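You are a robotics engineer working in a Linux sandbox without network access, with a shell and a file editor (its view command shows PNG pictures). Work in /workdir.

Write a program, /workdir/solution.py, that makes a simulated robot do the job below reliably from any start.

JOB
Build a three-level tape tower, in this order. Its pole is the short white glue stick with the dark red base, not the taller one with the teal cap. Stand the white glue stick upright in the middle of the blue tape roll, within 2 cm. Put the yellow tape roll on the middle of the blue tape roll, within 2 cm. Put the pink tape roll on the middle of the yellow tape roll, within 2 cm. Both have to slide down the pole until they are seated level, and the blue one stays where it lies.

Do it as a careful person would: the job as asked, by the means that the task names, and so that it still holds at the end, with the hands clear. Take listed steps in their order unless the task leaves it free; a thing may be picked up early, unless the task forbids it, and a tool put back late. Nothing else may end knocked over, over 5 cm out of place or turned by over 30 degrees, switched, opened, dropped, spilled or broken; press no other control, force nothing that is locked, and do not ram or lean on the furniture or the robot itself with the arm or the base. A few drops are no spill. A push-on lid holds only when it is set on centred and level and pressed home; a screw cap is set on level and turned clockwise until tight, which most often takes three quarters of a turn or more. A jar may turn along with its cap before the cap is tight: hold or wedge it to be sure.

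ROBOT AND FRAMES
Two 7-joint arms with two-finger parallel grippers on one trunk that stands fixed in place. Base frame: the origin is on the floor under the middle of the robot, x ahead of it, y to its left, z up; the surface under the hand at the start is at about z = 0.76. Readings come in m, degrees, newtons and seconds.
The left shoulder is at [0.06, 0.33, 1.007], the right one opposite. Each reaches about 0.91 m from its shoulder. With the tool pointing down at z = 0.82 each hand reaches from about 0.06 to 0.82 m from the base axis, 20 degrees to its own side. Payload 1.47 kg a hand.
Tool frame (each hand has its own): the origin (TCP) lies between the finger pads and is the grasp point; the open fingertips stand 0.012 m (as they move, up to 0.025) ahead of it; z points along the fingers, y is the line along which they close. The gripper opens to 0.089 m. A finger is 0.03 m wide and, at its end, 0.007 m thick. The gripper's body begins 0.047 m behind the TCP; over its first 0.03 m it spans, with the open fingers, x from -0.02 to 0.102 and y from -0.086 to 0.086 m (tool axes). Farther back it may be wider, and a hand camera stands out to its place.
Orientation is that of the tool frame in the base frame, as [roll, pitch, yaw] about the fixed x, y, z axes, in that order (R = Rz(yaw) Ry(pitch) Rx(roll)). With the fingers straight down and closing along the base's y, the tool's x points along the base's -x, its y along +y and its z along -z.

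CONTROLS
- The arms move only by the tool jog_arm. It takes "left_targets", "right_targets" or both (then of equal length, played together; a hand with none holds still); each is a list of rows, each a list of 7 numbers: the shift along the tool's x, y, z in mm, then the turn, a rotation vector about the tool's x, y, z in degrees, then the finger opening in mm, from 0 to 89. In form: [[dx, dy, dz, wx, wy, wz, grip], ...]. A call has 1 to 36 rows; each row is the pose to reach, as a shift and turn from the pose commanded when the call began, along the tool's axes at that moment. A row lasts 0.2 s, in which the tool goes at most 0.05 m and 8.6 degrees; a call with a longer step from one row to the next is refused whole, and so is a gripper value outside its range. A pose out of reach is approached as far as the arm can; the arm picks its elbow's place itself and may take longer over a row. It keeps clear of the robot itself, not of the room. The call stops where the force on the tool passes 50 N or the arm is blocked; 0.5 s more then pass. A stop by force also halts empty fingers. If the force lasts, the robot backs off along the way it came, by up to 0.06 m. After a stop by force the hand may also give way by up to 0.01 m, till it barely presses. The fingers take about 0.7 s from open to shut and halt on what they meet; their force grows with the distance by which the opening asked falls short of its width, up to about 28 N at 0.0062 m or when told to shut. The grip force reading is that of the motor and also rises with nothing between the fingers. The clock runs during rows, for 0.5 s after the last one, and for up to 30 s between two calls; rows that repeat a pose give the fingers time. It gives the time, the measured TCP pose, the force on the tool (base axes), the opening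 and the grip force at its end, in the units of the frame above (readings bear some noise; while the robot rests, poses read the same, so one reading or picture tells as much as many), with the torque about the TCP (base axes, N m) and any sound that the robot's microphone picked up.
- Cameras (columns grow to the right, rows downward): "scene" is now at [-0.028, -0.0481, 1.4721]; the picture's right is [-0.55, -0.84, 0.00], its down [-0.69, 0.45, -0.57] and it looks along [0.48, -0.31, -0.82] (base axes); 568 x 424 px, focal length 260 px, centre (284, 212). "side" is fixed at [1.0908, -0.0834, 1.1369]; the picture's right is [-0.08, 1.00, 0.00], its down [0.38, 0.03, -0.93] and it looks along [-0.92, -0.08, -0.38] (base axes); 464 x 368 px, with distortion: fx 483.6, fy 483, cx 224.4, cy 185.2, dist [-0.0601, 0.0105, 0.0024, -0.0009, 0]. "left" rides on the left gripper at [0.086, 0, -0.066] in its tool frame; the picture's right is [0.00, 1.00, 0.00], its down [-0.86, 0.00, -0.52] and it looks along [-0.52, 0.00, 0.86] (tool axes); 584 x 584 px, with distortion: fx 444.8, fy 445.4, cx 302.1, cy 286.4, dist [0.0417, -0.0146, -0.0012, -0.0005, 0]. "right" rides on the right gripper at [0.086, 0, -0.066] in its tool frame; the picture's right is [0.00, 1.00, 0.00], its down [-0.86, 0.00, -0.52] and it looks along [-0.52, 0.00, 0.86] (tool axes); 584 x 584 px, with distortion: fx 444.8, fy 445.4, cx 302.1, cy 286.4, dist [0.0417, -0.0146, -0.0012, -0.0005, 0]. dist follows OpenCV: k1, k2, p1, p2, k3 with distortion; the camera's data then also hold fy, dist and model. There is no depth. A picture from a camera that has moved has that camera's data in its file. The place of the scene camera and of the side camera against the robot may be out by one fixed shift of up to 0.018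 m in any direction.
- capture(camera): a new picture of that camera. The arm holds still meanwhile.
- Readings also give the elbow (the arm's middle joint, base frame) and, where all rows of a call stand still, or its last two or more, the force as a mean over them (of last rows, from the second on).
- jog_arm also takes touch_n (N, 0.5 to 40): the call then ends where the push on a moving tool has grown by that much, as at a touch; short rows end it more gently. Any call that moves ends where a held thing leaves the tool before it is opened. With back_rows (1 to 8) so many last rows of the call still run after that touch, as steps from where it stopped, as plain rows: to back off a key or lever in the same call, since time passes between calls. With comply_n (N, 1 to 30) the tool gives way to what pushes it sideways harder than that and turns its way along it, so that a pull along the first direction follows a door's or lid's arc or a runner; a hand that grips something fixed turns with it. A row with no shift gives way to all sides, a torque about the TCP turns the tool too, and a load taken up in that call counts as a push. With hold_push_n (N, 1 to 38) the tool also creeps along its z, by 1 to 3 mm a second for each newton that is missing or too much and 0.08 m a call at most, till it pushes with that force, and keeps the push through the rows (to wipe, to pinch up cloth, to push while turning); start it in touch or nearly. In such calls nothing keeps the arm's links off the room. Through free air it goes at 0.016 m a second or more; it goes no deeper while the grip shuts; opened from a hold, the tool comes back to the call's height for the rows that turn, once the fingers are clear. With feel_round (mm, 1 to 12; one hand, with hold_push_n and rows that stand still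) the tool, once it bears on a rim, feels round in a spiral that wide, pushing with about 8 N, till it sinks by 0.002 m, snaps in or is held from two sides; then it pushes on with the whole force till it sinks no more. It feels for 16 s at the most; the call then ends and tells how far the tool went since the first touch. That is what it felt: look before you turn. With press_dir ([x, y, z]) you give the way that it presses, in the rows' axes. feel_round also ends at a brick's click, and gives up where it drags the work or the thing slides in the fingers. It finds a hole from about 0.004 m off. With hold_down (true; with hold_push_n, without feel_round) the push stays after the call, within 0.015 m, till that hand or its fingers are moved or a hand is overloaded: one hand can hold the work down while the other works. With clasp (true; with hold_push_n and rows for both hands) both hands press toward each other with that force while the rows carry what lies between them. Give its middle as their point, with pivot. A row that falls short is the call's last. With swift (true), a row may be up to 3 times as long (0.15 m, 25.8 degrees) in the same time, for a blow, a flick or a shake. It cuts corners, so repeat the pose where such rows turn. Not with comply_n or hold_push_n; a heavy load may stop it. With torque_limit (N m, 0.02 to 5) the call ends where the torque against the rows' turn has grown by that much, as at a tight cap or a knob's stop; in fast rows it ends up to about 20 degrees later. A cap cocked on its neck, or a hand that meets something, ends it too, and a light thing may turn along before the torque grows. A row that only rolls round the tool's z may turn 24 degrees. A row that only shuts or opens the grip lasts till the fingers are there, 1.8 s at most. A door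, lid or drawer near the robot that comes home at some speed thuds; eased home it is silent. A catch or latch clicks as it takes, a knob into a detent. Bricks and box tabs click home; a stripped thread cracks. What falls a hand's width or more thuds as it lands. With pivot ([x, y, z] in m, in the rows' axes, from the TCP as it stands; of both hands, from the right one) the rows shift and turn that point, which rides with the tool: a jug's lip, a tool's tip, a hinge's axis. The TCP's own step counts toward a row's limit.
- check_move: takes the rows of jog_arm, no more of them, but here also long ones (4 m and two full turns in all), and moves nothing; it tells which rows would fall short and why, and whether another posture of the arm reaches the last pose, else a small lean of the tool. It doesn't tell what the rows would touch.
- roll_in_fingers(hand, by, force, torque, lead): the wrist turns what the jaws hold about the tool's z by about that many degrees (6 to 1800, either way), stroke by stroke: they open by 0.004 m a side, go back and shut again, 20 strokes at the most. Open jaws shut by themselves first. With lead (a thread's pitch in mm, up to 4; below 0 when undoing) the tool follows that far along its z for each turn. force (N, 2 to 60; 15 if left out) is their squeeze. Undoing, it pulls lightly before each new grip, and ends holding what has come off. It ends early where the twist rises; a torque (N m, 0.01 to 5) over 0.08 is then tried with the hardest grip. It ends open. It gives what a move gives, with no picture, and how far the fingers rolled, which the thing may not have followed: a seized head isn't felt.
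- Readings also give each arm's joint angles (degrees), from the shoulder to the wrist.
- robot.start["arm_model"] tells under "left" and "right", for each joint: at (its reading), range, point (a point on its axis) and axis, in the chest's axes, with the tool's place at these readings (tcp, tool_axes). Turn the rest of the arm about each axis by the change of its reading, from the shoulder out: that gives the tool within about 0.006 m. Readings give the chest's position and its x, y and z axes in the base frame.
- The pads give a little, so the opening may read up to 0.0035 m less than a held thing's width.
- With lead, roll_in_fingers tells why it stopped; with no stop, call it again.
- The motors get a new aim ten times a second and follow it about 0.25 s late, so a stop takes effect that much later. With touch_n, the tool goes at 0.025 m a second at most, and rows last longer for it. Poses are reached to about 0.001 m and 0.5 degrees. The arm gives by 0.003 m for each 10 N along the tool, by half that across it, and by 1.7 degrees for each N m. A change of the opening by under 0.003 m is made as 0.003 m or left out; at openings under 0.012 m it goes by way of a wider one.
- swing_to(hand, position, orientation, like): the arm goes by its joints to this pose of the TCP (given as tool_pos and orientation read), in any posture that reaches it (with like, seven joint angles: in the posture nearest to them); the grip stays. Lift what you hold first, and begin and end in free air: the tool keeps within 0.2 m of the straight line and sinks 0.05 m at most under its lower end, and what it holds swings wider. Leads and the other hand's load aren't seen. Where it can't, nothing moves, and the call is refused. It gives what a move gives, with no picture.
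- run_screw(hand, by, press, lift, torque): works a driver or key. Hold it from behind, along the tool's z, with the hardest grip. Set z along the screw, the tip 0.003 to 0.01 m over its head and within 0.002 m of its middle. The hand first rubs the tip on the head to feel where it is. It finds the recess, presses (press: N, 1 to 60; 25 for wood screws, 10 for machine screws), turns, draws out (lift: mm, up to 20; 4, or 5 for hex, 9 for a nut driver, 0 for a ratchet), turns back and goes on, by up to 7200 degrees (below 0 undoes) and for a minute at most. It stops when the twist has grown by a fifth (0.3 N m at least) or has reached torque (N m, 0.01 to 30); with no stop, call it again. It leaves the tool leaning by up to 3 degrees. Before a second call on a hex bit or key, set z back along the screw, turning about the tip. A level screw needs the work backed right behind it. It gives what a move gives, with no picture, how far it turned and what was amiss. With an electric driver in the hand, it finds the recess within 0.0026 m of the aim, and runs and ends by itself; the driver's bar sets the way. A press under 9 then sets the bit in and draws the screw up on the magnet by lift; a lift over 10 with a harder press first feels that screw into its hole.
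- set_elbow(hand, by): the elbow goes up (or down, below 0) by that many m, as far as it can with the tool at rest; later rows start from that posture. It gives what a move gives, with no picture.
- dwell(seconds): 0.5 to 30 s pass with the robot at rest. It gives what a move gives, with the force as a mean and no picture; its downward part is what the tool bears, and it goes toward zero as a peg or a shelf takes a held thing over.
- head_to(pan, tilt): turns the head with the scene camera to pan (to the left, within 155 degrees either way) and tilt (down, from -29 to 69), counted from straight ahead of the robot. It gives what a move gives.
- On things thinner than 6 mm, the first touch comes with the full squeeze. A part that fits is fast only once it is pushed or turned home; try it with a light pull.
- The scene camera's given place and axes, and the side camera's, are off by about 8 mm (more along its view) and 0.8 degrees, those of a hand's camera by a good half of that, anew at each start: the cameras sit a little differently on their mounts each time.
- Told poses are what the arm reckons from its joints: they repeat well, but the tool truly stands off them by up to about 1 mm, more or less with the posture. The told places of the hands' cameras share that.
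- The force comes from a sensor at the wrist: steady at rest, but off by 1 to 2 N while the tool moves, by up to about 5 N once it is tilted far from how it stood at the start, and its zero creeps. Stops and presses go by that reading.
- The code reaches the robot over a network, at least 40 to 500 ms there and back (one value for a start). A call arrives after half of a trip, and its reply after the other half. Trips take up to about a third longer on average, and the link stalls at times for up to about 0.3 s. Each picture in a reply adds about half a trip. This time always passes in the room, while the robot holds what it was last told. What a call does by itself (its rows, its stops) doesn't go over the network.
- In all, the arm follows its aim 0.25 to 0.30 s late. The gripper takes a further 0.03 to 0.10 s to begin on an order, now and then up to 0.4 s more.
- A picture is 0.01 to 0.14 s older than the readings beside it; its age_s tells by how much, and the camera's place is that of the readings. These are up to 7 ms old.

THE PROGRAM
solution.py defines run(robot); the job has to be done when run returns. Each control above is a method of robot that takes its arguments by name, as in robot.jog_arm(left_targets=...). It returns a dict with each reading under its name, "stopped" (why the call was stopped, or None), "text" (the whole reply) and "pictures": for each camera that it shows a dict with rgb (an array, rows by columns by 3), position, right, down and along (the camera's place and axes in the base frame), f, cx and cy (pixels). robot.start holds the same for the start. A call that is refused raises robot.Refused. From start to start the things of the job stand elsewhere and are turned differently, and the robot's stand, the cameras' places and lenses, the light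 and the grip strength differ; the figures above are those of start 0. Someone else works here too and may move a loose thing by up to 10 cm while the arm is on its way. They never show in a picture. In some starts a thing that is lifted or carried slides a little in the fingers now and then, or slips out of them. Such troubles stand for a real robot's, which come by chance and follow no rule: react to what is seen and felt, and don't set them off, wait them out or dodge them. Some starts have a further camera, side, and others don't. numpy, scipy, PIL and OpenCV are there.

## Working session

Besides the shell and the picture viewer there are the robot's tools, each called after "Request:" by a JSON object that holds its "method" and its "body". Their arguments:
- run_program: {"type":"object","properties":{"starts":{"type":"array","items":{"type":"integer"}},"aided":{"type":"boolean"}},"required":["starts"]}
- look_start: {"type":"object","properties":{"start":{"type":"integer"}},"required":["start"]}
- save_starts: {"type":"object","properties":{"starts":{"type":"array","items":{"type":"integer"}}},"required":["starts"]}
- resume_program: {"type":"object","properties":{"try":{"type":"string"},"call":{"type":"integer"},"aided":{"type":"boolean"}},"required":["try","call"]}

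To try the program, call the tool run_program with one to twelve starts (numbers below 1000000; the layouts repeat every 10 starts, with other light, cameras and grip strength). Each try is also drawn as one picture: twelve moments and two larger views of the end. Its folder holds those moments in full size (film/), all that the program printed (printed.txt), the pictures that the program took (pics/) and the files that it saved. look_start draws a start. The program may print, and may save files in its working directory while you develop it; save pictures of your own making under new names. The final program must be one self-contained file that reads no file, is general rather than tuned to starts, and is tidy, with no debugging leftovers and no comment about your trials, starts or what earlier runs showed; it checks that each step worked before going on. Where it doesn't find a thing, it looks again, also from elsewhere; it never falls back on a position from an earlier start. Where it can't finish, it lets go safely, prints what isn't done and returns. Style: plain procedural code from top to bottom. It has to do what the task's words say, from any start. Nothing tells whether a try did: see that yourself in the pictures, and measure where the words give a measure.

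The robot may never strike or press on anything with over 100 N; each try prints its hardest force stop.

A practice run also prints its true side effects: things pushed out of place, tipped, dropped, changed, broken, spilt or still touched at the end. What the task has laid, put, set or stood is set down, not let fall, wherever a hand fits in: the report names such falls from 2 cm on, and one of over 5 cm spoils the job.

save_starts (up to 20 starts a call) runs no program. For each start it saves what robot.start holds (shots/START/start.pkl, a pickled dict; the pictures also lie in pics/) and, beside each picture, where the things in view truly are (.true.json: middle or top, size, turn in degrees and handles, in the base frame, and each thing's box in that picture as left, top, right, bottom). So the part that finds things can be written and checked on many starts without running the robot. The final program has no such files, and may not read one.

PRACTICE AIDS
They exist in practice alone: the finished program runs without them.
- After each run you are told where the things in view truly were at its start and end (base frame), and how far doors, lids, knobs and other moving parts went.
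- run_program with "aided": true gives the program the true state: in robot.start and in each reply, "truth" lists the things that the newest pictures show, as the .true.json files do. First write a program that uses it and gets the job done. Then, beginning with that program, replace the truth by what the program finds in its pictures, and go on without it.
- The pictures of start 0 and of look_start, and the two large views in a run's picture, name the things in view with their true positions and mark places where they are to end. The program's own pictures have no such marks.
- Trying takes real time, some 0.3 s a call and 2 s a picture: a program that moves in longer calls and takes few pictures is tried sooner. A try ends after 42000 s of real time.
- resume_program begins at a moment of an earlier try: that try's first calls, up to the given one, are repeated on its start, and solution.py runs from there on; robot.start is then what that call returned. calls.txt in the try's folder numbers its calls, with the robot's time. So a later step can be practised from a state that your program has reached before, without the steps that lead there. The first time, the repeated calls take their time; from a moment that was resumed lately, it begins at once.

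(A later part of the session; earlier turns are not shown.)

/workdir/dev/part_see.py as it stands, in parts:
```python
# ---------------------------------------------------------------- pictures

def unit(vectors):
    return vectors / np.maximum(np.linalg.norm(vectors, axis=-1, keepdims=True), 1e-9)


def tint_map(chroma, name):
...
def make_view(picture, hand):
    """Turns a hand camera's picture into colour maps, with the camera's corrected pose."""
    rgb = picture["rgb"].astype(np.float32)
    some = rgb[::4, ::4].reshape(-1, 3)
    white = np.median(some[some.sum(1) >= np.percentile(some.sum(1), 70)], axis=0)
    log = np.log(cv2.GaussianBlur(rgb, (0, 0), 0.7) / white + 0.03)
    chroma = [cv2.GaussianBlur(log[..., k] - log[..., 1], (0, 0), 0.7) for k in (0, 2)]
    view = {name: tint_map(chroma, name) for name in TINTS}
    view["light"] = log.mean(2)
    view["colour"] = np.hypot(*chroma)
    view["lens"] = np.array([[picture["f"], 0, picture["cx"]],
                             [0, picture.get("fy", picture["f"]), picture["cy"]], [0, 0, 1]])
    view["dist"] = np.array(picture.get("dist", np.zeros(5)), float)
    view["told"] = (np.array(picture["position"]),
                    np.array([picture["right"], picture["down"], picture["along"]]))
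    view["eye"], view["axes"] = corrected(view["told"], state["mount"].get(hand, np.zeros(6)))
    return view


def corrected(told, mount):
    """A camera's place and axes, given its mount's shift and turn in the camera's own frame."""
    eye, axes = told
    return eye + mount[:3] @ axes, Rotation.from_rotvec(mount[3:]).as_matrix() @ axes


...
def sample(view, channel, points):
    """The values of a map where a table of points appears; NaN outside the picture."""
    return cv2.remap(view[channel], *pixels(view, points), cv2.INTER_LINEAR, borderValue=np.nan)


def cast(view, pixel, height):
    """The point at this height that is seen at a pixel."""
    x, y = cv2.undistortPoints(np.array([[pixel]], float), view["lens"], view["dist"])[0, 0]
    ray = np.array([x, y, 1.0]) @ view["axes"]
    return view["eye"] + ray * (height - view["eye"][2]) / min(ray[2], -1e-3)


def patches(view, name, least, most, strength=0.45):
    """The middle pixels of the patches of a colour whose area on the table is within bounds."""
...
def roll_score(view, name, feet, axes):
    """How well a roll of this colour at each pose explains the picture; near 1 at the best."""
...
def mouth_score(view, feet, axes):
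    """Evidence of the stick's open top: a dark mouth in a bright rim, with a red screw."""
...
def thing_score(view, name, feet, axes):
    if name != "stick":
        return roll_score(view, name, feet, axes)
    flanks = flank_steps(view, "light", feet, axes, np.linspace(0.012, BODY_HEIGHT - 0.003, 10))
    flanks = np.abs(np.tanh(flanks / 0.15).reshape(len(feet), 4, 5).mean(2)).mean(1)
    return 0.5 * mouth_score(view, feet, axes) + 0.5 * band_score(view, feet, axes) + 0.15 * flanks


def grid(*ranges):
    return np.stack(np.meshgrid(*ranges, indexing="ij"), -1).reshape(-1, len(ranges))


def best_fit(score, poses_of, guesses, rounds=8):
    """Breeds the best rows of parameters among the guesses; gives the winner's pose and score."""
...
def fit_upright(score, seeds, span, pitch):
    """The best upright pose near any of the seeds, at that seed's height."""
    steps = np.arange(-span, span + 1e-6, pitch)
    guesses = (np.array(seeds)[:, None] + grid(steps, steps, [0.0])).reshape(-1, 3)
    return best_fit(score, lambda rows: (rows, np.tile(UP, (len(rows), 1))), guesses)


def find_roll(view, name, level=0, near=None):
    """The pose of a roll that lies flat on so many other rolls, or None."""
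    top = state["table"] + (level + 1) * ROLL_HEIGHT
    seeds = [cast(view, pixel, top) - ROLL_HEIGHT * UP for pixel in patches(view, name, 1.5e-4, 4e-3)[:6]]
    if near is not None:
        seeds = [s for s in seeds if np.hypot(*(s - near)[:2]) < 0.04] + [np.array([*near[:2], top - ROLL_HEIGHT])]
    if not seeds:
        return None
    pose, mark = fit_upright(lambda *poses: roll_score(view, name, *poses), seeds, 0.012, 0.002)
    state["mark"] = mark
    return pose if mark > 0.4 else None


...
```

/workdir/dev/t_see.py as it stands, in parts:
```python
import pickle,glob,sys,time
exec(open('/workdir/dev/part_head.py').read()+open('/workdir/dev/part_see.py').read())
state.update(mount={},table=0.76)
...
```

```bash
cd /workdir/dev && cat > part_head.py <<'E'
"""Builds a tape tower: the glue stick into the blue roll, then the yellow and the pink roll over it.

Lengths are in metres and angles in degrees. A thing's pose is a pair: the middle of its
underside and its axis. A hand's stance is five numbers: the place of its TCP, its heading (the
side that its camera is on) and its tilt (how far the fingers lean toward that side).
A step that finds something amiss raises RuntimeError; run() then empties the hand and looks anew.
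"""
import cv2
import numpy as np
from scipy.optimize import least_squares
from scipy.spatial.transform import Rotation

UP = np.array([0.0, 0.0, 1.0])
RISE = np.array([0.0, 0.0, 1.0, 0.0, 0.0])
SIDE = {"left": 1.0, "right": -1.0}

ROLL_RADIUS, CORE_RADIUS, HOLE_RADIUS, ROLL_HEIGHT = 0.0212, 0.017, 0.0152, 0.015
STICK_RADIUS, MOUTH_RADIUS = 0.0095, 0.0074
BAND_HEIGHT, BODY_HEIGHT, SCREW_HEIGHT, STICK_HEIGHT = 0.0093, 0.060, 0.073, 0.074
ROLLS = ("blue", "yellow", "pink", "green")
PIECES = ("stick", "yellow", "pink")

# Colours as log(red / green) and log(blue / green) against the white of the table,
# then the share of that colour which is still too pale to count.
TINTS = {"blue": (-0.36, 0.10, 0.0), "yellow": (0.29, -0.79, 0.38), "pink": (0.26, -0.05, 0.0),
         "green": (-0.28, -0.10, 0.0), "red": (0.62, -0.18, 0.15)}

NOMINAL_TABLE = 0.76
CARRY_HEIGHT, TRAVEL_HEIGHT, SURVEY_HEIGHT = 0.03, 0.14, 0.30
STANDOFF = 0.04
WIDE_OPEN = 0.089
CELL = 0.005
CELLS = np.stack(np.meshgrid(np.arange(0.3, 1.0, CELL), np.arange(-0.6, 0.6, CELL), 0.0, indexing="ij"), -1)[:, :, 0]

state = {}


E
python3 - <<'E'
s=open('/workdir/dev/part_see.py').read()
s=s.replace('''# ---------------------------------------------------------------- pictures

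def unit(vectors):
    return vectors / np.maximum(np.linalg.norm(vectors, axis=-1, keepdims=True), 1e-9)

''','''# ---------------------------------------------------------------- small helpers

def require(condition, complaint):
    if not condition:
        raise RuntimeError(complaint)


def unit(vectors):
    return vectors / np.maximum(np.linalg.norm(vectors, axis=-1, keepdims=True), 1e-9)


def gap(a, b):
    """The level distance between places."""
    return np.hypot(a[..., 0] - b[..., 0], a[..., 1] - b[..., 1])


def bearing(angle):
    return np.array([np.cos(np.radians(angle)), np.sin(np.radians(angle)), 0.0])


def grid(*ranges):
    return np.stack(np.meshgrid(*ranges, indexing="ij"), -1).reshape(-1, len(ranges))


def on_table(place, height=0.0):
    return np.array([place[0], place[1], state["table"] + height])


def height_of(name):
    return STICK_HEIGHT if name == "stick" else ROLL_HEIGHT


def radius_of(name):
    return STICK_RADIUS if name == "stick" else ROLL_RADIUS


# ---------------------------------------------------------------- pictures
''')
s=s.replace('''def grid(*ranges):
    return np.stack(np.meshgrid(*ranges, indexing="ij"), -1).reshape(-1, len(ranges))


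def best_fit(score, poses_of, guesses, rounds=8):''','''def best_fit(score, poses_of, guesses, rounds=10):''')
s=s.replace('''    view["lens"] = np.array''','''    pale = ((view["colour"] < 0.1) & (view["light"] > -0.6)).astype(np.uint8)
    _, labels = cv2.connectedComponents(cv2.erode(pale, np.ones((5, 5))))
    view["bare"] = (labels == 1 + np.bincount(labels.ravel(), minlength=2)[1:].argmax()).astype(np.float32)
    view["lens"] = np.array''')
a=s.index('def find_roll')
s=s[:a]+'''def find_roll(view, name, level=0):
    """The pose of a roll that lies flat on so many other rolls, or None."""
    top = state["table"] + (level + 1) * ROLL_HEIGHT
    seeds = [cast(view, pixel, top) - ROLL_HEIGHT * UP for pixel in patches(view, name, 1.0e-4, 4e-3)[:6]]
    if not seeds:
        return None
    pose, mark = fit_upright(lambda *poses: roll_score(view, name, *poses), seeds, 0.014, 0.002)
    return pose if mark > 0.42 else None


def find_standing_stick(view):
    """The pose of the stick where it stands, found from its red screw or its red base, or None."""
    seeds = []
    for pixel in patches(view, "red", 2e-6, 4e-4) + patches(view, "red", 2e-6, 1e-4, 0.15):
        seeds.append(cast(view, pixel, state["table"] + SCREW_HEIGHT) - SCREW_HEIGHT * UP)
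        band = cast(view, pixel, state["table"] + BAND_HEIGHT / 2) - BAND_HEIGHT / 2 * UP
        seeds.append(band + 0.007 * unit((band - view["eye"]) * [1, 1, 0]))
    if not seeds:
        return None
    pose, mark = fit_upright(lambda *poses: thing_score(view, "stick", *poses), seeds, 0.003, 0.001)
    return pose if mark > 0.42 else None


def find_pole(view, place):
    """The pose of the stick if it stands upright in the hole of the roll at this place, or None."""
    pose, mark = fit_upright(lambda *poses: mouth_score(view, *poses), [on_table(place)], 0.012, 0.001)
    return pose if mark > 0.5 and gap(pose[0], place) < 0.009 else None


def find_held(view, name, tool, expected):
    """The pose of a held thing in the tool's frame, or None; it may have slid or swivelled."""
    tcp, turn = tool
    foot, axis = expected
    half = height_of(name) / 2
    pitch = np.arctan2(axis[0], -axis[2])
    across = np.cross(axis, [0, 1, 0])

    def poses_of(rows):
        axes = unit(np.column_stack([np.sin(pitch + rows[:, 3]), rows[:, 4], -np.cos(pitch + rows[:, 3])]))
        middles = foot + half * axis + rows[:, :1] * axis + rows[:, 1:2] * across
        middles[:, 1] = rows[:, 2]
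        return tcp + (middles - half * axes) @ turn.T, axes @ turn.T

    def score(feet, axes):
        stray = np.abs(((feet - tcp) @ turn - foot) @ across)
        return thing_score(view, name, feet, axes) - np.minimum(10 * stray, 0.05)

    random = np.random.default_rng(0)
    guesses = random.normal(0, [0.003, 0.003, 0.0008, 0.06, 0.01], (7000, 5))
    guesses[2000:] = random.uniform([-half - 0.008, -0.012, -0.002, -0.45, -0.04],
                                    [0.006, 0.012, 0.002, 0.45, 0.04], (5000, 5))
    (found, pointing), mark = best_fit(score, poses_of, guesses, rounds=25)
    return ((found - tcp) @ turn, pointing @ turn) if mark > 0.33 else None


'''
open('/workdir/dev/part_see.py','w').write(s)
E
cat > part_move.py <<'E'
# ---------------------------------------------------------------- moving

def tool_pose(hand):
    readings = state["readings"]
    turn = Rotation.from_euler("xyz", readings[hand + "_orientation"], degrees=True)
    return np.array(readings[hand + "_tool_pos"]), turn.as_matrix()


def shoulder(hand):
    return np.array([0.06, 0.33 * SIDE[hand], 1.007])


def azimuth(hand, place):
    """The direction of a place as seen from a hand's shoulder."""
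    return np.degrees(np.arctan2(place[1] - shoulder(hand)[1], place[0] - shoulder(hand)[0]))


def frame(heading, tilt):
    """The tool's axes, as columns."""
    outward, lean = bearing(heading), np.radians(tilt)
    return np.column_stack([outward * np.cos(lean) + UP * np.sin(lean), bearing(heading - 90),
                            outward * np.sin(lean) - UP * np.cos(lean)])


def stance_of(hand):
    """The hand's stance; the wrist joint tells which of the equal headings it has turned to."""
    tcp, turn = tool_pose(hand)
    heading = np.degrees(np.arctan2(turn[0, 1], -turn[1, 1]))
    wrist = SIDE[hand] * state["readings"][hand + "_joint angles"][6] + azimuth(hand, tcp)
    return np.array([*tcp, heading + 360 * round((wrist - heading) / 360),
                     np.degrees(np.arctan2(turn[2, 0], -turn[2, 2]))])


def jog(hand, rows, **guard):
    rows = [[*map(float, row), 1000 * state["grip"][hand]] for row in rows]
    state["readings"].update(state["robot"].jog_arm(**{hand + "_targets": rows}, **guard))
    return state["readings"]["stopped"]


def grip(hand, opening):
    state["grip"][hand] = min(opening, WIDE_OPEN)
    jog(hand, np.zeros((2, 6)))


def move(hand, goal, step=0.03, **guard):
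    """Goes straight to a stance; tells whether the motion was stopped on the way."""
    for _ in range(6):
        here, (tcp, turn) = stance_of(hand), tool_pose(hand)
        way = goal - here
        count = int(np.ceil(max(1, np.linalg.norm(way[:3]) / step, np.hypot(*way[3:]) / 7.5)))
        most = 20 if abs(way[3]) > 150 else 34
        stances = [here + way * k / count for k in range(1, min(count, most) + 1)]
        rows = [[*1000 * (stance[:3] - tcp) @ turn,
                 *Rotation.from_matrix(turn.T @ frame(*stance[3:])).as_rotvec(degrees=True)] for stance in stances]
        if jog(hand, rows + rows[-1:], **guard):
            return True
        if count <= most:
            break
    return False


def reach(hand, goal, **options):
    """Goes to a stance and makes sure of it; one that is missed is shunned from then on."""
    move(hand, goal, **options)
    miss = stance_of(hand) - goal
    if np.linalg.norm(miss[:3]) > 0.004 or np.hypot(*miss[3:]) > 3:
        state["shunned"].append((hand, goal))
        raise RuntimeError(f"the {hand} hand did not get to where it was sent")


def raised(stance):
    """The stance, lifted if need be to where an empty hand clears the things on the table."""
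    return stance + max(0.0, state["table"] + TRAVEL_HEIGHT - stance[2]) * RISE


def fly(hand, goal):
    """Goes up, then across to a stance at travel height or more."""
    for stance in (raised(stance_of(hand)), raised(goal)):
        miss = stance - stance_of(hand)
        if np.linalg.norm(miss[:3]) > 0.003 or np.hypot(*miss[3:]) > 2:
            require(not move(hand, stance), f"the {hand} hand was stopped on its way")


def park(hand):
    place = on_table([0.40, 0.46 * SIDE[hand]], 0.24)
    fly(hand, np.array([*place, azimuth(hand, place), 0.0]))


def travel(hand, goal):
    """Brings an empty hand over the table, after the other one has made room."""
    park("left" if hand == "right" else "right")
    state["grip"][hand] = WIDE_OPEN
    state["hand"] = hand
    fly(hand, goal)


# ---------------------------------------------------------------- looking

def look(hand):
    view = make_view(state["robot"].capture(camera=hand)["pictures"][hand], hand)
    if hand in state["mount"]:
        carve(view)
    return view


def look_at(hand, place, height=TRAVEL_HEIGHT):
    """Takes a picture from above a place, or from as near to it as the hand gets."""
    heading = azimuth(hand, place)
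    distance = np.clip(gap(place, shoulder(hand)) - 0.02, 0.36, 0.72)
    travel(hand, np.array([*on_table(shoulder(hand) + distance * bearing(heading), height), heading, 25.0]))
    return look(hand)


def hand_for(place):
    """The hand that looks at a place: the one at work, unless the other is much nearer."""
    return min(state["mount"], key=lambda hand: gap(place, shoulder(hand)) - 0.15 * (hand == state["hand"]))


def viewpoints(place):
    """Places and heights to look at, beginning with the likeliest place and spreading out."""
    others = sorted(grid([0.48, 0.70], np.arange(-0.5, 0.51, 0.2)), key=lambda other: gap(other, place))
    return [(place, TRAVEL_HEIGHT), (place, SURVEY_HEIGHT)] + [(other, TRAVEL_HEIGHT + 0.03) for other in others]


def note_things(view):
    """Records the poses of the loose things in a picture; gives their names."""
    seen = []
    for name in ("stick", *ROLLS):
        if name not in state["built"]:
            pose = find_standing_stick(view) if name == "stick" else find_roll(view, name)
            if pose is not None:
                state["where"][name] = pose
                seen.append(name)
    return seen


def last_place(name):
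    return state["where"][name][0] if name in state["where"] else on_table([0.6, 0.0])


def locate(name):
    """Looks for a loose thing, first where it was last seen and then all over the table."""
    for place, height in viewpoints(last_place(name)):
        if name in note_things(look_at(hand_for(place), place, height)):
            return
    raise RuntimeError(f"the {name} is nowhere to be seen")


def read_tower(view, most):
    """Records the tower in a picture, with at most so many rolls; tells whether it is there."""
    for level in reversed(range(most)):
        roll = find_roll(view, ROLLS[level], level)
        if roll is None:
            continue
        pole = find_pole(view, roll[0])
        if level == 0 or pole is not None or gap(roll[0], last_place("blue")) < 0.014:
            for below in range(level + 1):
                state["where"][ROLLS[below]] = (on_table(roll[0], below * ROLL_HEIGHT), UP)
            state["built"] = list(ROLLS[:level + 1])
            if pole is not None:
                state["where"]["stick"] = pole
                state["built"].append("stick")
            return True
    return False


def pieces_left():
    """Looks at the tower and gives the pieces that are not in their places."""
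    for place, height in viewpoints(last_place("blue")):
        if read_tower(look_at(hand_for(place), place, height), 3):
            found = last_place("blue")
            if gap(found, place) < 0.03 and height == TRAVEL_HEIGHT or read_tower(look_at(hand_for(found), found), 3):
                return [name for name in PIECES if name not in state["built"]]
    raise RuntimeError("the blue roll is nowhere to be seen")


# ---------------------------------------------------------------- the cameras' mounts

def sightings(view):
    """For each roll in plain sight: where the middle of its top lies in the camera's frame."""
    found = []
    for name in set(note_things(view)) - {"stick"}:
        foot = state["where"][name][0]
        along = foot + np.outer(np.linspace(-0.012, 0.012, 9), unit(foot + ROLL_HEIGHT * UP - view["eye"]))
        (foot, _), mark = fit_upright(lambda *poses: roll_score(view, name, *poses), along, 0.001, 0.001)
        if mark > 0.6:
            found.append((view["told"], name, view["axes"] @ (foot + ROLL_HEIGHT * UP - view["eye"])))
    return found


def solve_mount(sights):
    """The mount's error and the table's height that make the sightings agree; and the worst misfit."""
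    names = sorted({name for _, name, _ in sights})

    def misfits(values):
        out = [values[:3] / 0.005, values[3:6] / 0.01, [(values[6] - state["table"]) / 0.0015]]
        for told, name, local in sights:
            eye, axes = corrected(told, values[:6])
            place = values[7:].reshape(-1, 2)[names.index(name)]
            miss = axes @ (np.array([*place, values[6] + ROLL_HEIGHT]) - eye) - local
            depth = miss @ unit(local)
            out += [(miss - depth * unit(local)) / 0.0003, [depth / (0.015 * np.linalg.norm(local))]]
        return np.concatenate(out)

    first = np.concatenate([np.zeros(6), [state["table"]], *[last_place(name)[:2] for name in names]])
    result = least_squares(misfits, first, x_scale=0.001, loss="soft_l1")
    return result.x[:6], result.x[6], np.abs(result.fun[7:]).max()


def calibrate(hand):
    """Finds how a hand's camera truly sits, from pictures of the rolls taken from all sides."""
    for x, y in ((0.6, 0.17), (0.6, 0.0), (0.6, 0.34), (0.48, 0.1)):
        views = [look_at(hand, np.array([x, y * SIDE[hand]]), SURVEY_HEIGHT)]
        sights = sightings(views[0])
        if not sights:
            continue
        anchor = min((name for _, name, _ in sights), key=lambda name: abs(gap(last_place(name), shoulder(hand)) - 0.5))
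        for twist, tilt, height, back in ((-100, 0, 0.14, 0), (-40, 0, 0.21, 0.04), (0, 25, 0.14, 0.02), (80, 0, 0.14, 0)):
            heading = azimuth(hand, last_place(anchor))
            distance = min(gap(last_place(anchor), shoulder(hand)) - back, 0.64)
            travel(hand, np.array([*on_table(shoulder(hand) + distance * bearing(heading), height), heading + twist, tilt]))
            views.append(look(hand))
            sights += sightings(views[-1])
        mount, table, worst = solve_mount(sights)
        if worst < 4 and sum(name == anchor for _, name, _ in sights) == len(views):
            state["mount"][hand], state["table"] = mount, table
            for view in views:
                view["eye"], view["axes"] = corrected(view["told"], mount)
                carve(view)
            return


E
cat > part_plan.py <<'E'
# ---------------------------------------------------------------- room on the table

def carve(view):
    """Lowers the relief wherever the camera sees bare table through the air above it."""
    for height in np.arange(0.0, 0.1, 0.01):
        free = sample(view, "bare", CELLS + (state["table"] + height) * UP) > 0.5
        state["relief"][free] = np.minimum(state["relief"][free], height)


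def relief_without(name):
    """How high things may reach above each cell of the table, leaving one thing out."""
    relief = state["relief"].copy()
    for other in sorted(state["where"], key=lambda other: other != name):
        foot, axis = state["where"][other]
        top = foot + height_of(other) * axis
        distance = gap(CELLS, (foot + top) / 2) - gap(foot, top) / 2 - radius_of(other)
        if other == name:
            relief[distance < 0.02] = 0.0
        else:
            highest = top[2] + radius_of(other) * np.hypot(*axis[:2]) - state["table"]
            relief[distance < CELL] = np.maximum(relief[distance < CELL], highest)
    return relief


def crowding(relief, points):
    """The share of these points that may touch something."""
    cells = np.clip(np.round((points - CELLS[0, 0])[:, :2] / CELL).astype(int), 0, np.array(relief.shape) - 1)
    heights = relief[cells[:, 0], cells[:, 1]]
    return np.mean((heights > 0) & (points[:, 2] < state["table"] + heights + 0.005))


def hand_points(stance, opening):
    """Points all over the fingers, their links and the underside of the camera."""
    x, side, depth, z = grid(np.linspace(-0.018, 0.018, 4), [-1, 1], [0, 0.5, 1], np.linspace(-0.047, 0.024, 6)).T
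    y = side * (opening / 2 + depth * np.interp(z, [-0.047, 0.024], [0.05, 0.012]))
    body = grid(np.linspace(-0.02, 0.105, 10), np.linspace(-0.035, 0.035, 5), [-0.047])
    return stance[:3] + np.vstack([np.column_stack([x, y, z]), body]) @ frame(*stance[3:]).T


def disc_points(middle, radius):
    points = grid(np.linspace(-1, 1, 9), np.linspace(-1, 1, 9), [0.0])
    return middle + radius * points[np.linalg.norm(points, axis=1) < 1.01]


def free_spots(relief, near):
    """Bare places with room around them, the nearest first."""
    spots = [on_table(spot) for spot in [near, *grid(np.arange(0.42, 0.75, 0.03), np.arange(-0.39, 0.4, 0.03))]]
    return sorted((spot for spot in spots if crowding(relief, disc_points(spot, 0.05)) == 0),
                  key=lambda spot: gap(spot, near))


# ---------------------------------------------------------------- choosing stances

def stretch(hand, stance):
    """How far the arm has to stretch, from the shoulder to the wrist."""
    fingers = frame(*stance[3:])[:, 2]
    wrist = stance[:3] - 0.247 * fingers - shoulder(hand)
    return np.hypot(np.linalg.norm(wrist - (wrist @ fingers) * fingers) - 0.076, wrist @ fingers)


def awkwardness(hand, name, stance, relief):
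    """How much speaks against working in a stance: reach, twist, tilt and things in the way."""
    spans = [stretch(hand, stance), stretch(hand, raised(stance))]
    twist = abs(stance[3] - azimuth(hand, stance))
    if min(spans) < 0.25 or max(spans) > 0.625 or twist > 150 or not -35 < stance[4] < 68:
        return np.inf
    misses = sum(other == hand and gap(missed, stance) < 0.05 and abs(missed[3] - stance[3]) < 30
                 for other, missed in state["shunned"])
    return (10 * crowding(relief, hand_points(stance, 2 * radius_of(name) + 0.024)) + misses + twist / 300
            + abs(stance[4] - 5) / 100 + 10 * max(0.0, max(spans) - 0.58) + 2 * max(0.0, -SIDE[hand] * stance[1]))


def grasp_stance(name, heading, tilt):
    """The stance in which the pads hold a thing as deep as the table allows."""
    foot, axis = state["where"][name]
    fingers = frame(heading, tilt)[:, 2]
    pads, length = (0.046, 0.0254) if name == "stick" else (ROLL_HEIGHT / 2, 0.0238)
    tips = foot + pads * axis + 0.012 * fingers
    tips[2] = max(tips[2], state["table"] + 0.002 + 0.015 * abs(np.sin(np.radians(tilt))))
    return np.array([*tips - length * fingers, heading, tilt])


def in_hand(pose, stance):
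    """A thing's pose in the frame of a tool whose fingers have centred it."""
    turn = frame(*stance[3:])
    return (pose[0] - stance[:3]) @ turn * [1, 0, 1], unit(pose[1] @ turn * [1, 0, 1])


def holding_stance(held, foot, heading):
    """The stance in which a held thing is upright with its underside at a place."""
    tilt = np.degrees(np.arctan2(held[1][0], -held[1][2]))
    return np.array([*foot - frame(heading, tilt) @ held[0], heading, tilt])


def best_heading(hand, name, held, foot, relief):
    """The cost and the heading of the best way to set a held thing down at a place."""
    options = []
    for heading in azimuth(hand, foot) + np.arange(-140, 141, 20):
        cost = awkwardness(hand, name, holding_stance(held, foot, heading), relief)
        if np.isfinite(cost):
            cost += crowding(relief, disc_points(on_table(foot - STANDOFF * bearing(heading), 0.04), 0.02))
        options.append((cost, heading))
    return min(options)


def seat_of(name):
    """Where a piece's underside belongs on the tower."""
    if name == "stick":
        return on_table(last_place("blue"))
    return on_table(last_place("stick"), ROLLS.index(name) * ROLL_HEIGHT)


def plan(name):
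    """The hand and its grasp for a piece, and a spot for a stop if it can't go straight to the tower."""
    relief = relief_without(name)
    pose = state["where"][name]
    grasps = []
    for hand in state["mount"]:
        for heading, tilt in grid(azimuth(hand, pose[0]) + np.arange(-140, 141, 20), [0, 10, 20, 30]):
            grasp = grasp_stance(name, heading, tilt)
            grasps.append((awkwardness(hand, name, grasp, relief) + 0.1 * (hand != state["hand"]), hand, grasp))
    grasps.sort(key=lambda option: option[0])
    for spot in [None] + free_spots(relief, last_place("blue")):
        least, best = np.inf, None
        for cost, hand, grasp in grasps:
            if cost < least:
                cost += best_heading(hand, name, in_hand(pose, grasp), seat_of(name) if spot is None else spot, relief)[0]
            if cost < least:
                least, best = cost, (hand, grasp, spot)
        if best:
            return best
    raise RuntimeError(f"the {name} is out of reach")


E
cat > part_job.py <<'E'
# ---------------------------------------------------------------- handling

def opening_of(hand):
    return state["readings"][hand + "_opening"]


def is_holding(hand):
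    return opening_of(hand) > state["grip"][hand] + 0.002


def feel_hold(hand, name):
    require(abs(opening_of(hand) - state["held_width"]) < 0.0015, f"the {name} has slipped in the fingers")


def see_hold(hand, name):
    """Measures how the held thing sits in the fingers now; gives the picture."""
    feel_hold(hand, name)
    view = look(hand)
    held = find_held(view, name, tool_pose(hand), state["held"])
    require(held is not None, f"the {name} does not sit properly in the fingers")
    state["held"] = held
    return view


def held_foot(hand):
    tcp, turn = tool_pose(hand)
    return tcp + turn @ state["held"][0]


def take(hand, name, grasp):
    """Takes a last look at a thing from close by, grasps it and lifts it."""
    planned = last_place(name)
    above = (0.06 if name == "stick" else 0.035) * RISE
    travel(hand, grasp)
    state["grip"][hand] = 2 * radius_of(name) + (0.03 if name == "stick" else 0.02)
    reach(hand, grasp + above, step=0.015)
    seen = name in note_things(look(hand))
    require(seen and gap(last_place(name), planned) < 0.015, f"the {name} is no longer where it was")
    grasp = grasp_stance(name, *grasp[3:])
    reach(hand, grasp + above)
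    reach(hand, grasp, step=0.005, touch_n=4)
    state["load"] = name
    state["held"] = in_hand(state["where"][name], stance_of(hand))
    grip(hand, 2 * radius_of(name) - 0.009)
    state["held_width"] = opening_of(hand)
    require(-0.004 < opening_of(hand) - 2 * radius_of(name) < 0.003, f"the fingers did not close on the {name}")
    reach(hand, grasp + CARRY_HEIGHT * RISE, step=0.01)
    feel_hold(hand, name)


def carry(hand, name, foot, heading):
    """Brings the held thing upright to a place in short legs, no higher than the way demands."""
    relief = relief_without(name)
    start, first_heading = held_foot(hand), stance_of(hand)[3]
    legs = int(np.ceil(max(1, gap(start, foot) / 0.04, abs(heading - first_heading) / 40)))
    feet, headings = np.linspace(start, foot, 2 * legs + 1), np.linspace(first_heading, heading, 2 * legs + 1)
    height = CARRY_HEIGHT
    for leg in range(0, 2 * legs, 2):
        for height in np.arange(height, 0.111, 0.01):
            marks = [(on_table(feet[k], height), headings[k]) for k in range(leg, leg + 3)]
            stances = [holding_stance(state["held"], *mark) for mark in marks]
            points = ([hand_points(stance, opening_of(hand)) for stance in stances]
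                      + [disc_points(place, radius_of(name) + 0.008) for place, _ in marks])
            if crowding(relief, np.vstack(points)) == 0:
                break
        if stances[0][2] > stance_of(hand)[2] + 0.005:
            move_load(hand, name, stance_of(hand) + (stances[0][2] - stance_of(hand)[2]) * RISE)
        move_load(hand, name, stances[-1])
    if abs(foot[2] - held_foot(hand)[2]) > 0.003 and foot[2] > state["table"] + 0.01:
        move_load(hand, name, holding_stance(state["held"], foot, heading))


def move_load(hand, name, stance):
    reach(hand, stance, step=0.015)
    state["where"][name] = (on_table(held_foot(hand)), UP)
    feel_hold(hand, name)


def lower(hand, name, foot):
    """Lowers the held thing till it touches; tells whether that was at the height of its seat."""
    seated = holding_stance(state["held"], foot, stance_of(hand)[3])
    early = move(hand, seated + 0.006 * RISE, step=0.004, touch_n=2)
    touched = early or move(hand, seated - 0.007 * RISE, step=0.001, touch_n=2)
    feel_hold(hand, name)
    return touched and abs(stance_of(hand)[2] - seated[2]) < 0.0065


def release(hand):
    grip(hand, opening_of(hand) + 0.02)
    state["load"] = None
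    move(hand, raised(stance_of(hand)), step=0.015)


def stack(hand, name):
    """Lines the held piece up with the tower by sight, and sets it on its seat."""
    see_hold(hand, name)
    for _ in range(5):
        rolls = len(set(state["built"]) - {"stick"})
        clear = (rolls * ROLL_HEIGHT if name == "stick" else STICK_HEIGHT) + 0.015
        expected = seat_of(name)
        cost, heading = best_heading(hand, name, state["held"], expected, relief_without(name))
        require(np.isfinite(cost), f"the tower is out of reach with this hold on the {name}")
        for back, higher in ((STANDOFF, 0.0), (0.11, 0.0), (0.08, 0.08)):
            carry(hand, name, on_table(expected - back * bearing(heading), clear + higher), heading)
            found = read_tower(see_hold(hand, name), rolls)
            if found:
                break
        require(found, "the tower is no longer where it was")
        require(name == "stick" or "stick" in state["built"], "the pole does not stand")
        require(name != "pink" or "yellow" in state["built"], "the yellow roll is not on the tower")
        if back > STANDOFF or gap(seat_of(name), expected) > 0.015:
            continue
        move_load(hand, name, holding_stance(state["held"], on_table(seat_of(name), clear), heading))
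        see_hold(hand, name)
        over = holding_stance(state["held"], on_table(seat_of(name), clear), heading)
        move_load(hand, name, over)
        if lower(hand, name, seat_of(name)):
            release(hand)
            return
        move_load(hand, name, over)
    raise RuntimeError(f"the {name} does not go down to its seat")


def set_aside(hand, name, spots):
    """Stands the held thing on the first of these spots that the hand can serve."""
    relief = relief_without(name)
    for spot in spots:
        cost, heading = best_heading(hand, name, state["held"], spot, relief)
        if np.isfinite(cost):
            upright = holding_stance(state["held"], spot, heading)[4] - stance_of(hand)[4]
            if gap(spot, held_foot(hand)) > 0.005 or abs(upright) > 5:
                carry(hand, name, spot, heading)
            require(lower(hand, name, spot), f"the {name} met something where it was to be put")
            release(hand)
            return
    raise RuntimeError(f"there is no room to put the {name} down")


def empty_hand():
    """Sets down whatever the working hand still holds, opens it and lifts it clear."""
    hand, name = state["hand"], state["load"]
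    if name and is_holding(hand):
        try:
            state["held_width"] = opening_of(hand)
            see_hold(hand, name)
            set_aside(hand, name, free_spots(relief_without(name), held_foot(hand)))
        except RuntimeError as complaint:
            print(complaint)
            if is_holding(hand):
                here = stance_of(hand)
                move(hand, here + (state["table"] + 0.034 - here[2]) * RISE, step=0.002, touch_n=2)
    if state["load"]:
        release(hand)


def transfer(name):
    locate(name)
    hand, grasp, spot = plan(name)
    take(hand, name, grasp)
    if spot is None:
        stack(hand, name)
    else:
        set_aside(hand, name, [spot])


# ---------------------------------------------------------------- the job

def run(robot):
    state.update(robot=robot, readings=dict(robot.start), table=NOMINAL_TABLE, mount={}, where={}, built=[],
                 relief=np.full(CELLS.shape[:2], 0.1), shunned=[], hand="left", load=None,
                 grip={hand: WIDE_OPEN for hand in SIDE})
    left = list(PIECES)
    for _ in range(16):
        try:
            if not state["mount"]:
                for hand in SIDE:
                    calibrate(hand)
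                require(state["mount"], "no tape roll is in plain sight")
            left = pieces_left()
            if not left:
                break
            transfer(left[0])
        except (RuntimeError, robot.Refused) as complaint:
            print(complaint)
            empty_hand()
    for hand in SIDE:
        park(hand)
    print("Not in place: " + ", ".join(left) if left else "The tower stands.")
E
cat > part_dev.py <<'E'


# ================= development wrapper
import pickle, time, builtins, traceback
DEV = dict(log=[], truth={}, calls=0)
def dlog(*a):
    with open("detail.txt", "a") as f:
        f.write(" ".join(str(b) for b in a) + "\n")
def print(*a):
    dlog("PRINT", *a); builtins.print(state["readings"].get("time_s"), *a)
def _short(t):
    return {"empty glue stick": "stick"}.get(t["name"], t["name"].replace(" washi tape", ""))
def _truth(r):
    for t in r.get("truth", []) or []:
        DEV["truth"][_short(t)] = t
class _Spy:
    def __init__(s, robot):
        s.r, s.start, s.Refused = robot, robot.start, robot.Refused
    def jog_arm(s, **k):
        r = s.r.jog_arm(**k); DEV["calls"] += 1; _truth(r)
        hand = [q for q in k if q.endswith("_targets")][0][:-8]
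        t = r["text"]; snd = [l for l in t.split("\n") if any(w in l.lower() for w in ("sound", "thud", "heard", "microph"))]
        dlog(f"  #{DEV['calls']} {r['time_s']} {hand[0]} n{len(k[hand+'_targets'])} {np.round(r[hand+'_tool_pos'],4)} {np.round(r[hand+'_orientation']).astype(int)} j {np.round(r[hand+'_joint angles']).astype(int)} o {r[hand+'_opening']} F {r[hand+'_ft_force']} {(r['stopped'] or '')[:150]} {snd if snd else ''}")
        return r
    def capture(s, camera):
        r = s.r.capture(camera=camera); DEV["calls"] += 1; _truth(r)
        tag = ">".join(f.name for f in traceback.extract_stack()[-6:-2] if f.name not in ("run", "_run", "<module>", "wrapped"))
        DEV["log"].append(dict(tag=tag, hand=camera, pic=r["pictures"][camera], pose=tool_pose(camera), truth=r.get("truth"), opening=opening_of(camera),
                               mount=state["mount"].get(camera), table=state["table"], load=state["load"], held=state.get("held"), call=DEV["calls"], built=list(state["built"])))
        dlog(f" #{DEV['calls']} pic {len(DEV['log'])-1} {tag}", [(_short(t), t["centre"], t.get("tilt")) for t in r.get("truth", []) or [] if _short(t) in ("stick", *ROLLS)])
        return r
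    def __getattr__(s, n):
        return getattr(s.r, n)
def _fmt(x):
    if isinstance(x, np.ndarray): return np.round(x, 4).tolist() if x.size < 10 else "arr"
    if isinstance(x, dict): return "view"
    if isinstance(x, (tuple, list)): return [_fmt(y) for y in x[:6]]
    return round(x, 4) if isinstance(x, float) else x
def _trace(name):
    f = globals()[name]
    def wrapped(*a, **k):
        t = time.time(); r = f(*a, **k)
        dlog(f"* {name}", [_fmt(b) for b in a if isinstance(b, (str, int))], "->", _fmt(r), f"{time.time()-t:.1f}s")
        if name in ("note_things", "read_tower"): dlog("    where", {n: _fmt(p[0]) + ([_fmt(p[1])] if p[1][2] < .999 else []) for n, p in state["where"].items()}, state["built"])
        return r
    globals()[name] = wrapped
for _n in ("note_things", "read_tower", "find_held", "plan", "solve_mount", "lower"):
    _trace(_n)
_run = run
def run(robot):
    try:
        _run(_Spy(robot))
    finally:
        pickle.dump(DEV["log"], open("log.pkl", "wb"))
        pickle.dump({k: v for k, v in state.items() if k in ("relief", "where", "mount", "table", "built")}, open("state.pkl", "wb"))
E
cat > build.sh <<'E'
#!/bin/bash
# build.sh [extra parts...]  -> ../solution.py
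cd /workdir/dev
cat part_head.py part_see.py part_move.py part_plan.py part_job.py > final.py
cat final.py "$@" > ../solution.py
python3 -m py_compile ../solution.py && wc -l final.py; rm -rf ../__pycache__
E
chmod +x build.sh && ./build.sh part_dev.py && python3 - <<'E'
exec(open('/workdir/dev/final.py').read())
print(np.abs(frame(33,17)-Rotation.from_euler("ZYX",[33,-17,180],degrees=True).as_matrix()).max(), CELLS.shape)
E
```

```text
857 final.py
1.249000902703301e-16 (140, 240, 3)
```

```bash
cd /workdir && wc -l dev/part_*.py dev/final.py solution.py && grep -n "^def " dev/final.py | awk -F'[ (]' '{print $2}' | sort | uniq -d
```

```text
    55 dev/part_dev.py
    37 dev/part_head.py
   188 dev/part_job.py
   232 dev/part_move.py
   134 dev/part_plan.py
   266 dev/part_see.py
   857 dev/final.py
   912 solution.py
  2681 total
```

Request:
{"method": "run_program", "body": {"starts": [3,7], "aided": true}}

```text
start 3: the program ran to its end; ended at 190 s after 109 calls; force stops 0; side effects: none; picture: runs/007_start3/film.png
truly, at the start (base frame, m): empty glue stick middle [0.722, 0.013, 0.797], turned 82.0 degrees; white craft table top [0.85, 0.3, 0.76], turned -90.0 degrees; yellow washi tape middle [0.659, 0.199, 0.767], turned -13.0 degrees; blue washi tape middle [0.681, 0.098, 0.767], turned -90.0 degrees; pink washi tape middle [0.472, -0.087, 0.767], turned 173.0 degrees; green washi tape middle [0.483, 0.22, 0.767], turned -90.0 degrees; jar lid middle [0.785, 0.423, 0.809], turned -78.0 degrees; texture paste jar middle [0.785, 0.423, 0.786], turned -78.0 degrees; leaf stencil middle [0.84, 0.271, 0.761], its own corners [[0.76, 0.344, 0.761], [0.767, 0.191, 0.762], [0.919, 0.198, 0.762], [0.912, 0.351, 0.762]], 100%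 lying open; tall verse card middle [0.848, 0.267, 0.761], its own corners [[0.801, 0.303, 0.761], [0.801, 0.23, 0.761], [0.895, 0.23, 0.761], [0.895, 0.303, 0.761]], 100% lying open; striped binder page middle [0.852, 0.266, 0.761], its own corners [[0.745, 0.336, 0.761], [0.75, 0.189, 0.762], [0.959, 0.196, 0.761], [0.954, 0.344, 0.761]], 100% lying open; heart print wing cutout middle [0.7, 0.531, 0.761], its own corners [[0.685, 0.552, 0.76], [0.676, 0.52, 0.761], [0.713, 0.497, 0.765], [0.727, 0.557, 0.76]], 100% lying open; small lace butterfly middle [0.715, 0.54, 0.762], its own corners [[0.691, 0.56, 0.761], [0.691, 0.519, 0.762], [0.736, 0.511, 0.763], [0.741, 0.564, 0.761]], 100% lying open; rainbow binder page middle [0.855, 0.121, 0.761], its own corners [[0.75, 0.194, 0.761], [0.75, 0.048, 0.761], [0.96, 0.048, 0.761], [0.96, 0.193, 0.761]], 100% lying open; seven-leaf sprig cutout middle [0.709, 0.558, 0.762], its own corners [[0.682, 0.576, 0.763], [0.691, 0.549, 0.762], [0.727, 0.541, 0.762], [0.736, 0.563, 0.762]], 100% lying open; word strip middle [0.807, 0.501, 0.762], its own corners [[0.76, 0.524, 0.761], [0.851, 0.471, 0.76], [0.855, 0.478, 0.76], [0.764, 0.531, 0.761]], 100% lying open
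truly, at the end (base frame, m): empty glue stick middle [0.682, 0.099, 0.797], turned 77.0 degrees; white craft table top [0.85, 0.3, 0.76], turned -90.0 degrees; yellow washi tape middle [0.683, 0.098, 0.782], turned -28.0 degrees; blue washi tape middle [0.681, 0.098, 0.767], turned -90.0 degrees; pink washi tape middle [0.683, 0.099, 0.797], turned -159.0 degrees; green washi tape middle [0.483, 0.22, 0.767], turned -90.0 degrees; black ink pad lid middle [0.716, -0.435, 0.773], turned -74.0 degrees; heart print wing cutout middle [0.7, 0.531, 0.761], its own corners [[0.685, 0.552, 0.76], [0.676, 0.52, 0.761], [0.713, 0.497, 0.765], [0.727, 0.557, 0.76]], 100% lying open; black ink pad middle [0.716, -0.435, 0.767], turned -74.0 degrees; teal ink pad lid middle [0.707, -0.331, 0.773], turned -85.0 degrees; small lace butterfly middle [0.715, 0.54, 0.762], its own corners [[0.691, 0.56, 0.761], [0.691, 0.519, 0.762], [0.736, 0.511, 0.763], [0.741, 0.564, 0.761]], 100% lying open; teal ink pad middle [0.707, -0.331, 0.767], turned -85.0 degrees; spotted lace butterfly middle [0.746, 0.552, 0.763], its own corners [[0.724, 0.572, 0.763], [0.724, 0.532, 0.763], [0.765, 0.514, 0.763], [0.765, 0.59, 0.763]], 100% lying open; jar lid middle [0.785, 0.423, 0.809], turned -78.0 degrees; texture paste jar middle [0.785, 0.423, 0.786], turned -78.0 degrees; coral ink pad lid middle [0.712, -0.232, 0.773], turned -97.0 degrees
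189.7 The tower stands.

start 7: the program ran to its end; ended at 206 s after 110 calls; force stops 0; side effects: none; picture: runs/007_start7/film.png
truly, at the start (base frame, m): empty glue stick middle [0.615, 0.185, 0.797], turned 132.0 degrees; white craft table top [0.85, 0.35, 0.76], turned -90.0 degrees; yellow washi tape middle [0.459, 0.317, 0.767], turned 169.0 degrees; blue washi tape middle [0.502, 0.169, 0.767], turned -90.0 degrees; pink washi tape middle [0.432, -0.014, 0.767], turned -131.0 degrees; green washi tape middle [0.538, 0.27, 0.767], turned -90.0 degrees; ink blending tool middle [0.72, -0.1, 0.797], turned -90.0 degrees; coral ink pad lid middle [0.712, -0.182, 0.773], turned -97.0 degrees; coral ink pad middle [0.712, -0.182, 0.767], turned -97.0 degrees; paste spatula middle [0.792, -0.022, 0.769], turned 6.0 degrees
truly, at the end (base frame, m): empty glue stick middle [0.502, 0.168, 0.797], turned 127.0 degrees; white craft table top [0.85, 0.35, 0.76], turned -90.0 degrees; yellow washi tape middle [0.503, 0.169, 0.782], turned 150.0 degrees; blue washi tape middle [0.502, 0.169, 0.767], turned -90.0 degrees; pink washi tape middle [0.502, 0.169, 0.797], turned -152.0 degrees; green washi tape middle [0.538, 0.27, 0.767], turned -90.0 degrees; black ink pad lid middle [0.716, -0.385, 0.773], turned -74.0 degrees; black ink pad middle [0.716, -0.385, 0.767], turned -74.0 degrees; heart print wing cutout middle [0.7, 0.581, 0.761], its own corners [[0.685, 0.602, 0.76], [0.676, 0.57, 0.761], [0.713, 0.547, 0.765], [0.727, 0.607, 0.76]], 100% lying open; small lace butterfly middle [0.715, 0.59, 0.762], its own corners [[0.691, 0.61, 0.761], [0.691, 0.57, 0.762], [0.736, 0.561, 0.763], [0.741, 0.615, 0.761]], 100% lying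 open; seven-leaf sprig cutout middle [0.709, 0.608, 0.762], its own corners [[0.682, 0.626, 0.763], [0.691, 0.6, 0.762], [0.727, 0.591, 0.762], [0.736, 0.613, 0.762]], 100% lying open; teal ink pad lid middle [0.707, -0.281, 0.773], turned -85.0 degrees; teal ink pad middle [0.707, -0.281, 0.767], turned -85.0 degrees; jar lid middle [0.785, 0.473, 0.809], turned -78.0 degrees; long rose cutout middle [0.734, 0.598, 0.761], its own corners [[0.693, 0.626, 0.761], [0.721, 0.581, 0.761], [0.78, 0.576, 0.761], [0.716, 0.631, 0.761]], 100% lying open; spotted lace butterfly middle [0.746, 0.602, 0.763], its own corners [[0.724, 0.622, 0.763], [0.724, 0.582, 0.763], [0.765, 0.564, 0.763], [0.765, 0.64, 0.763]], 100% lying open
205.5 The tower stands.
```

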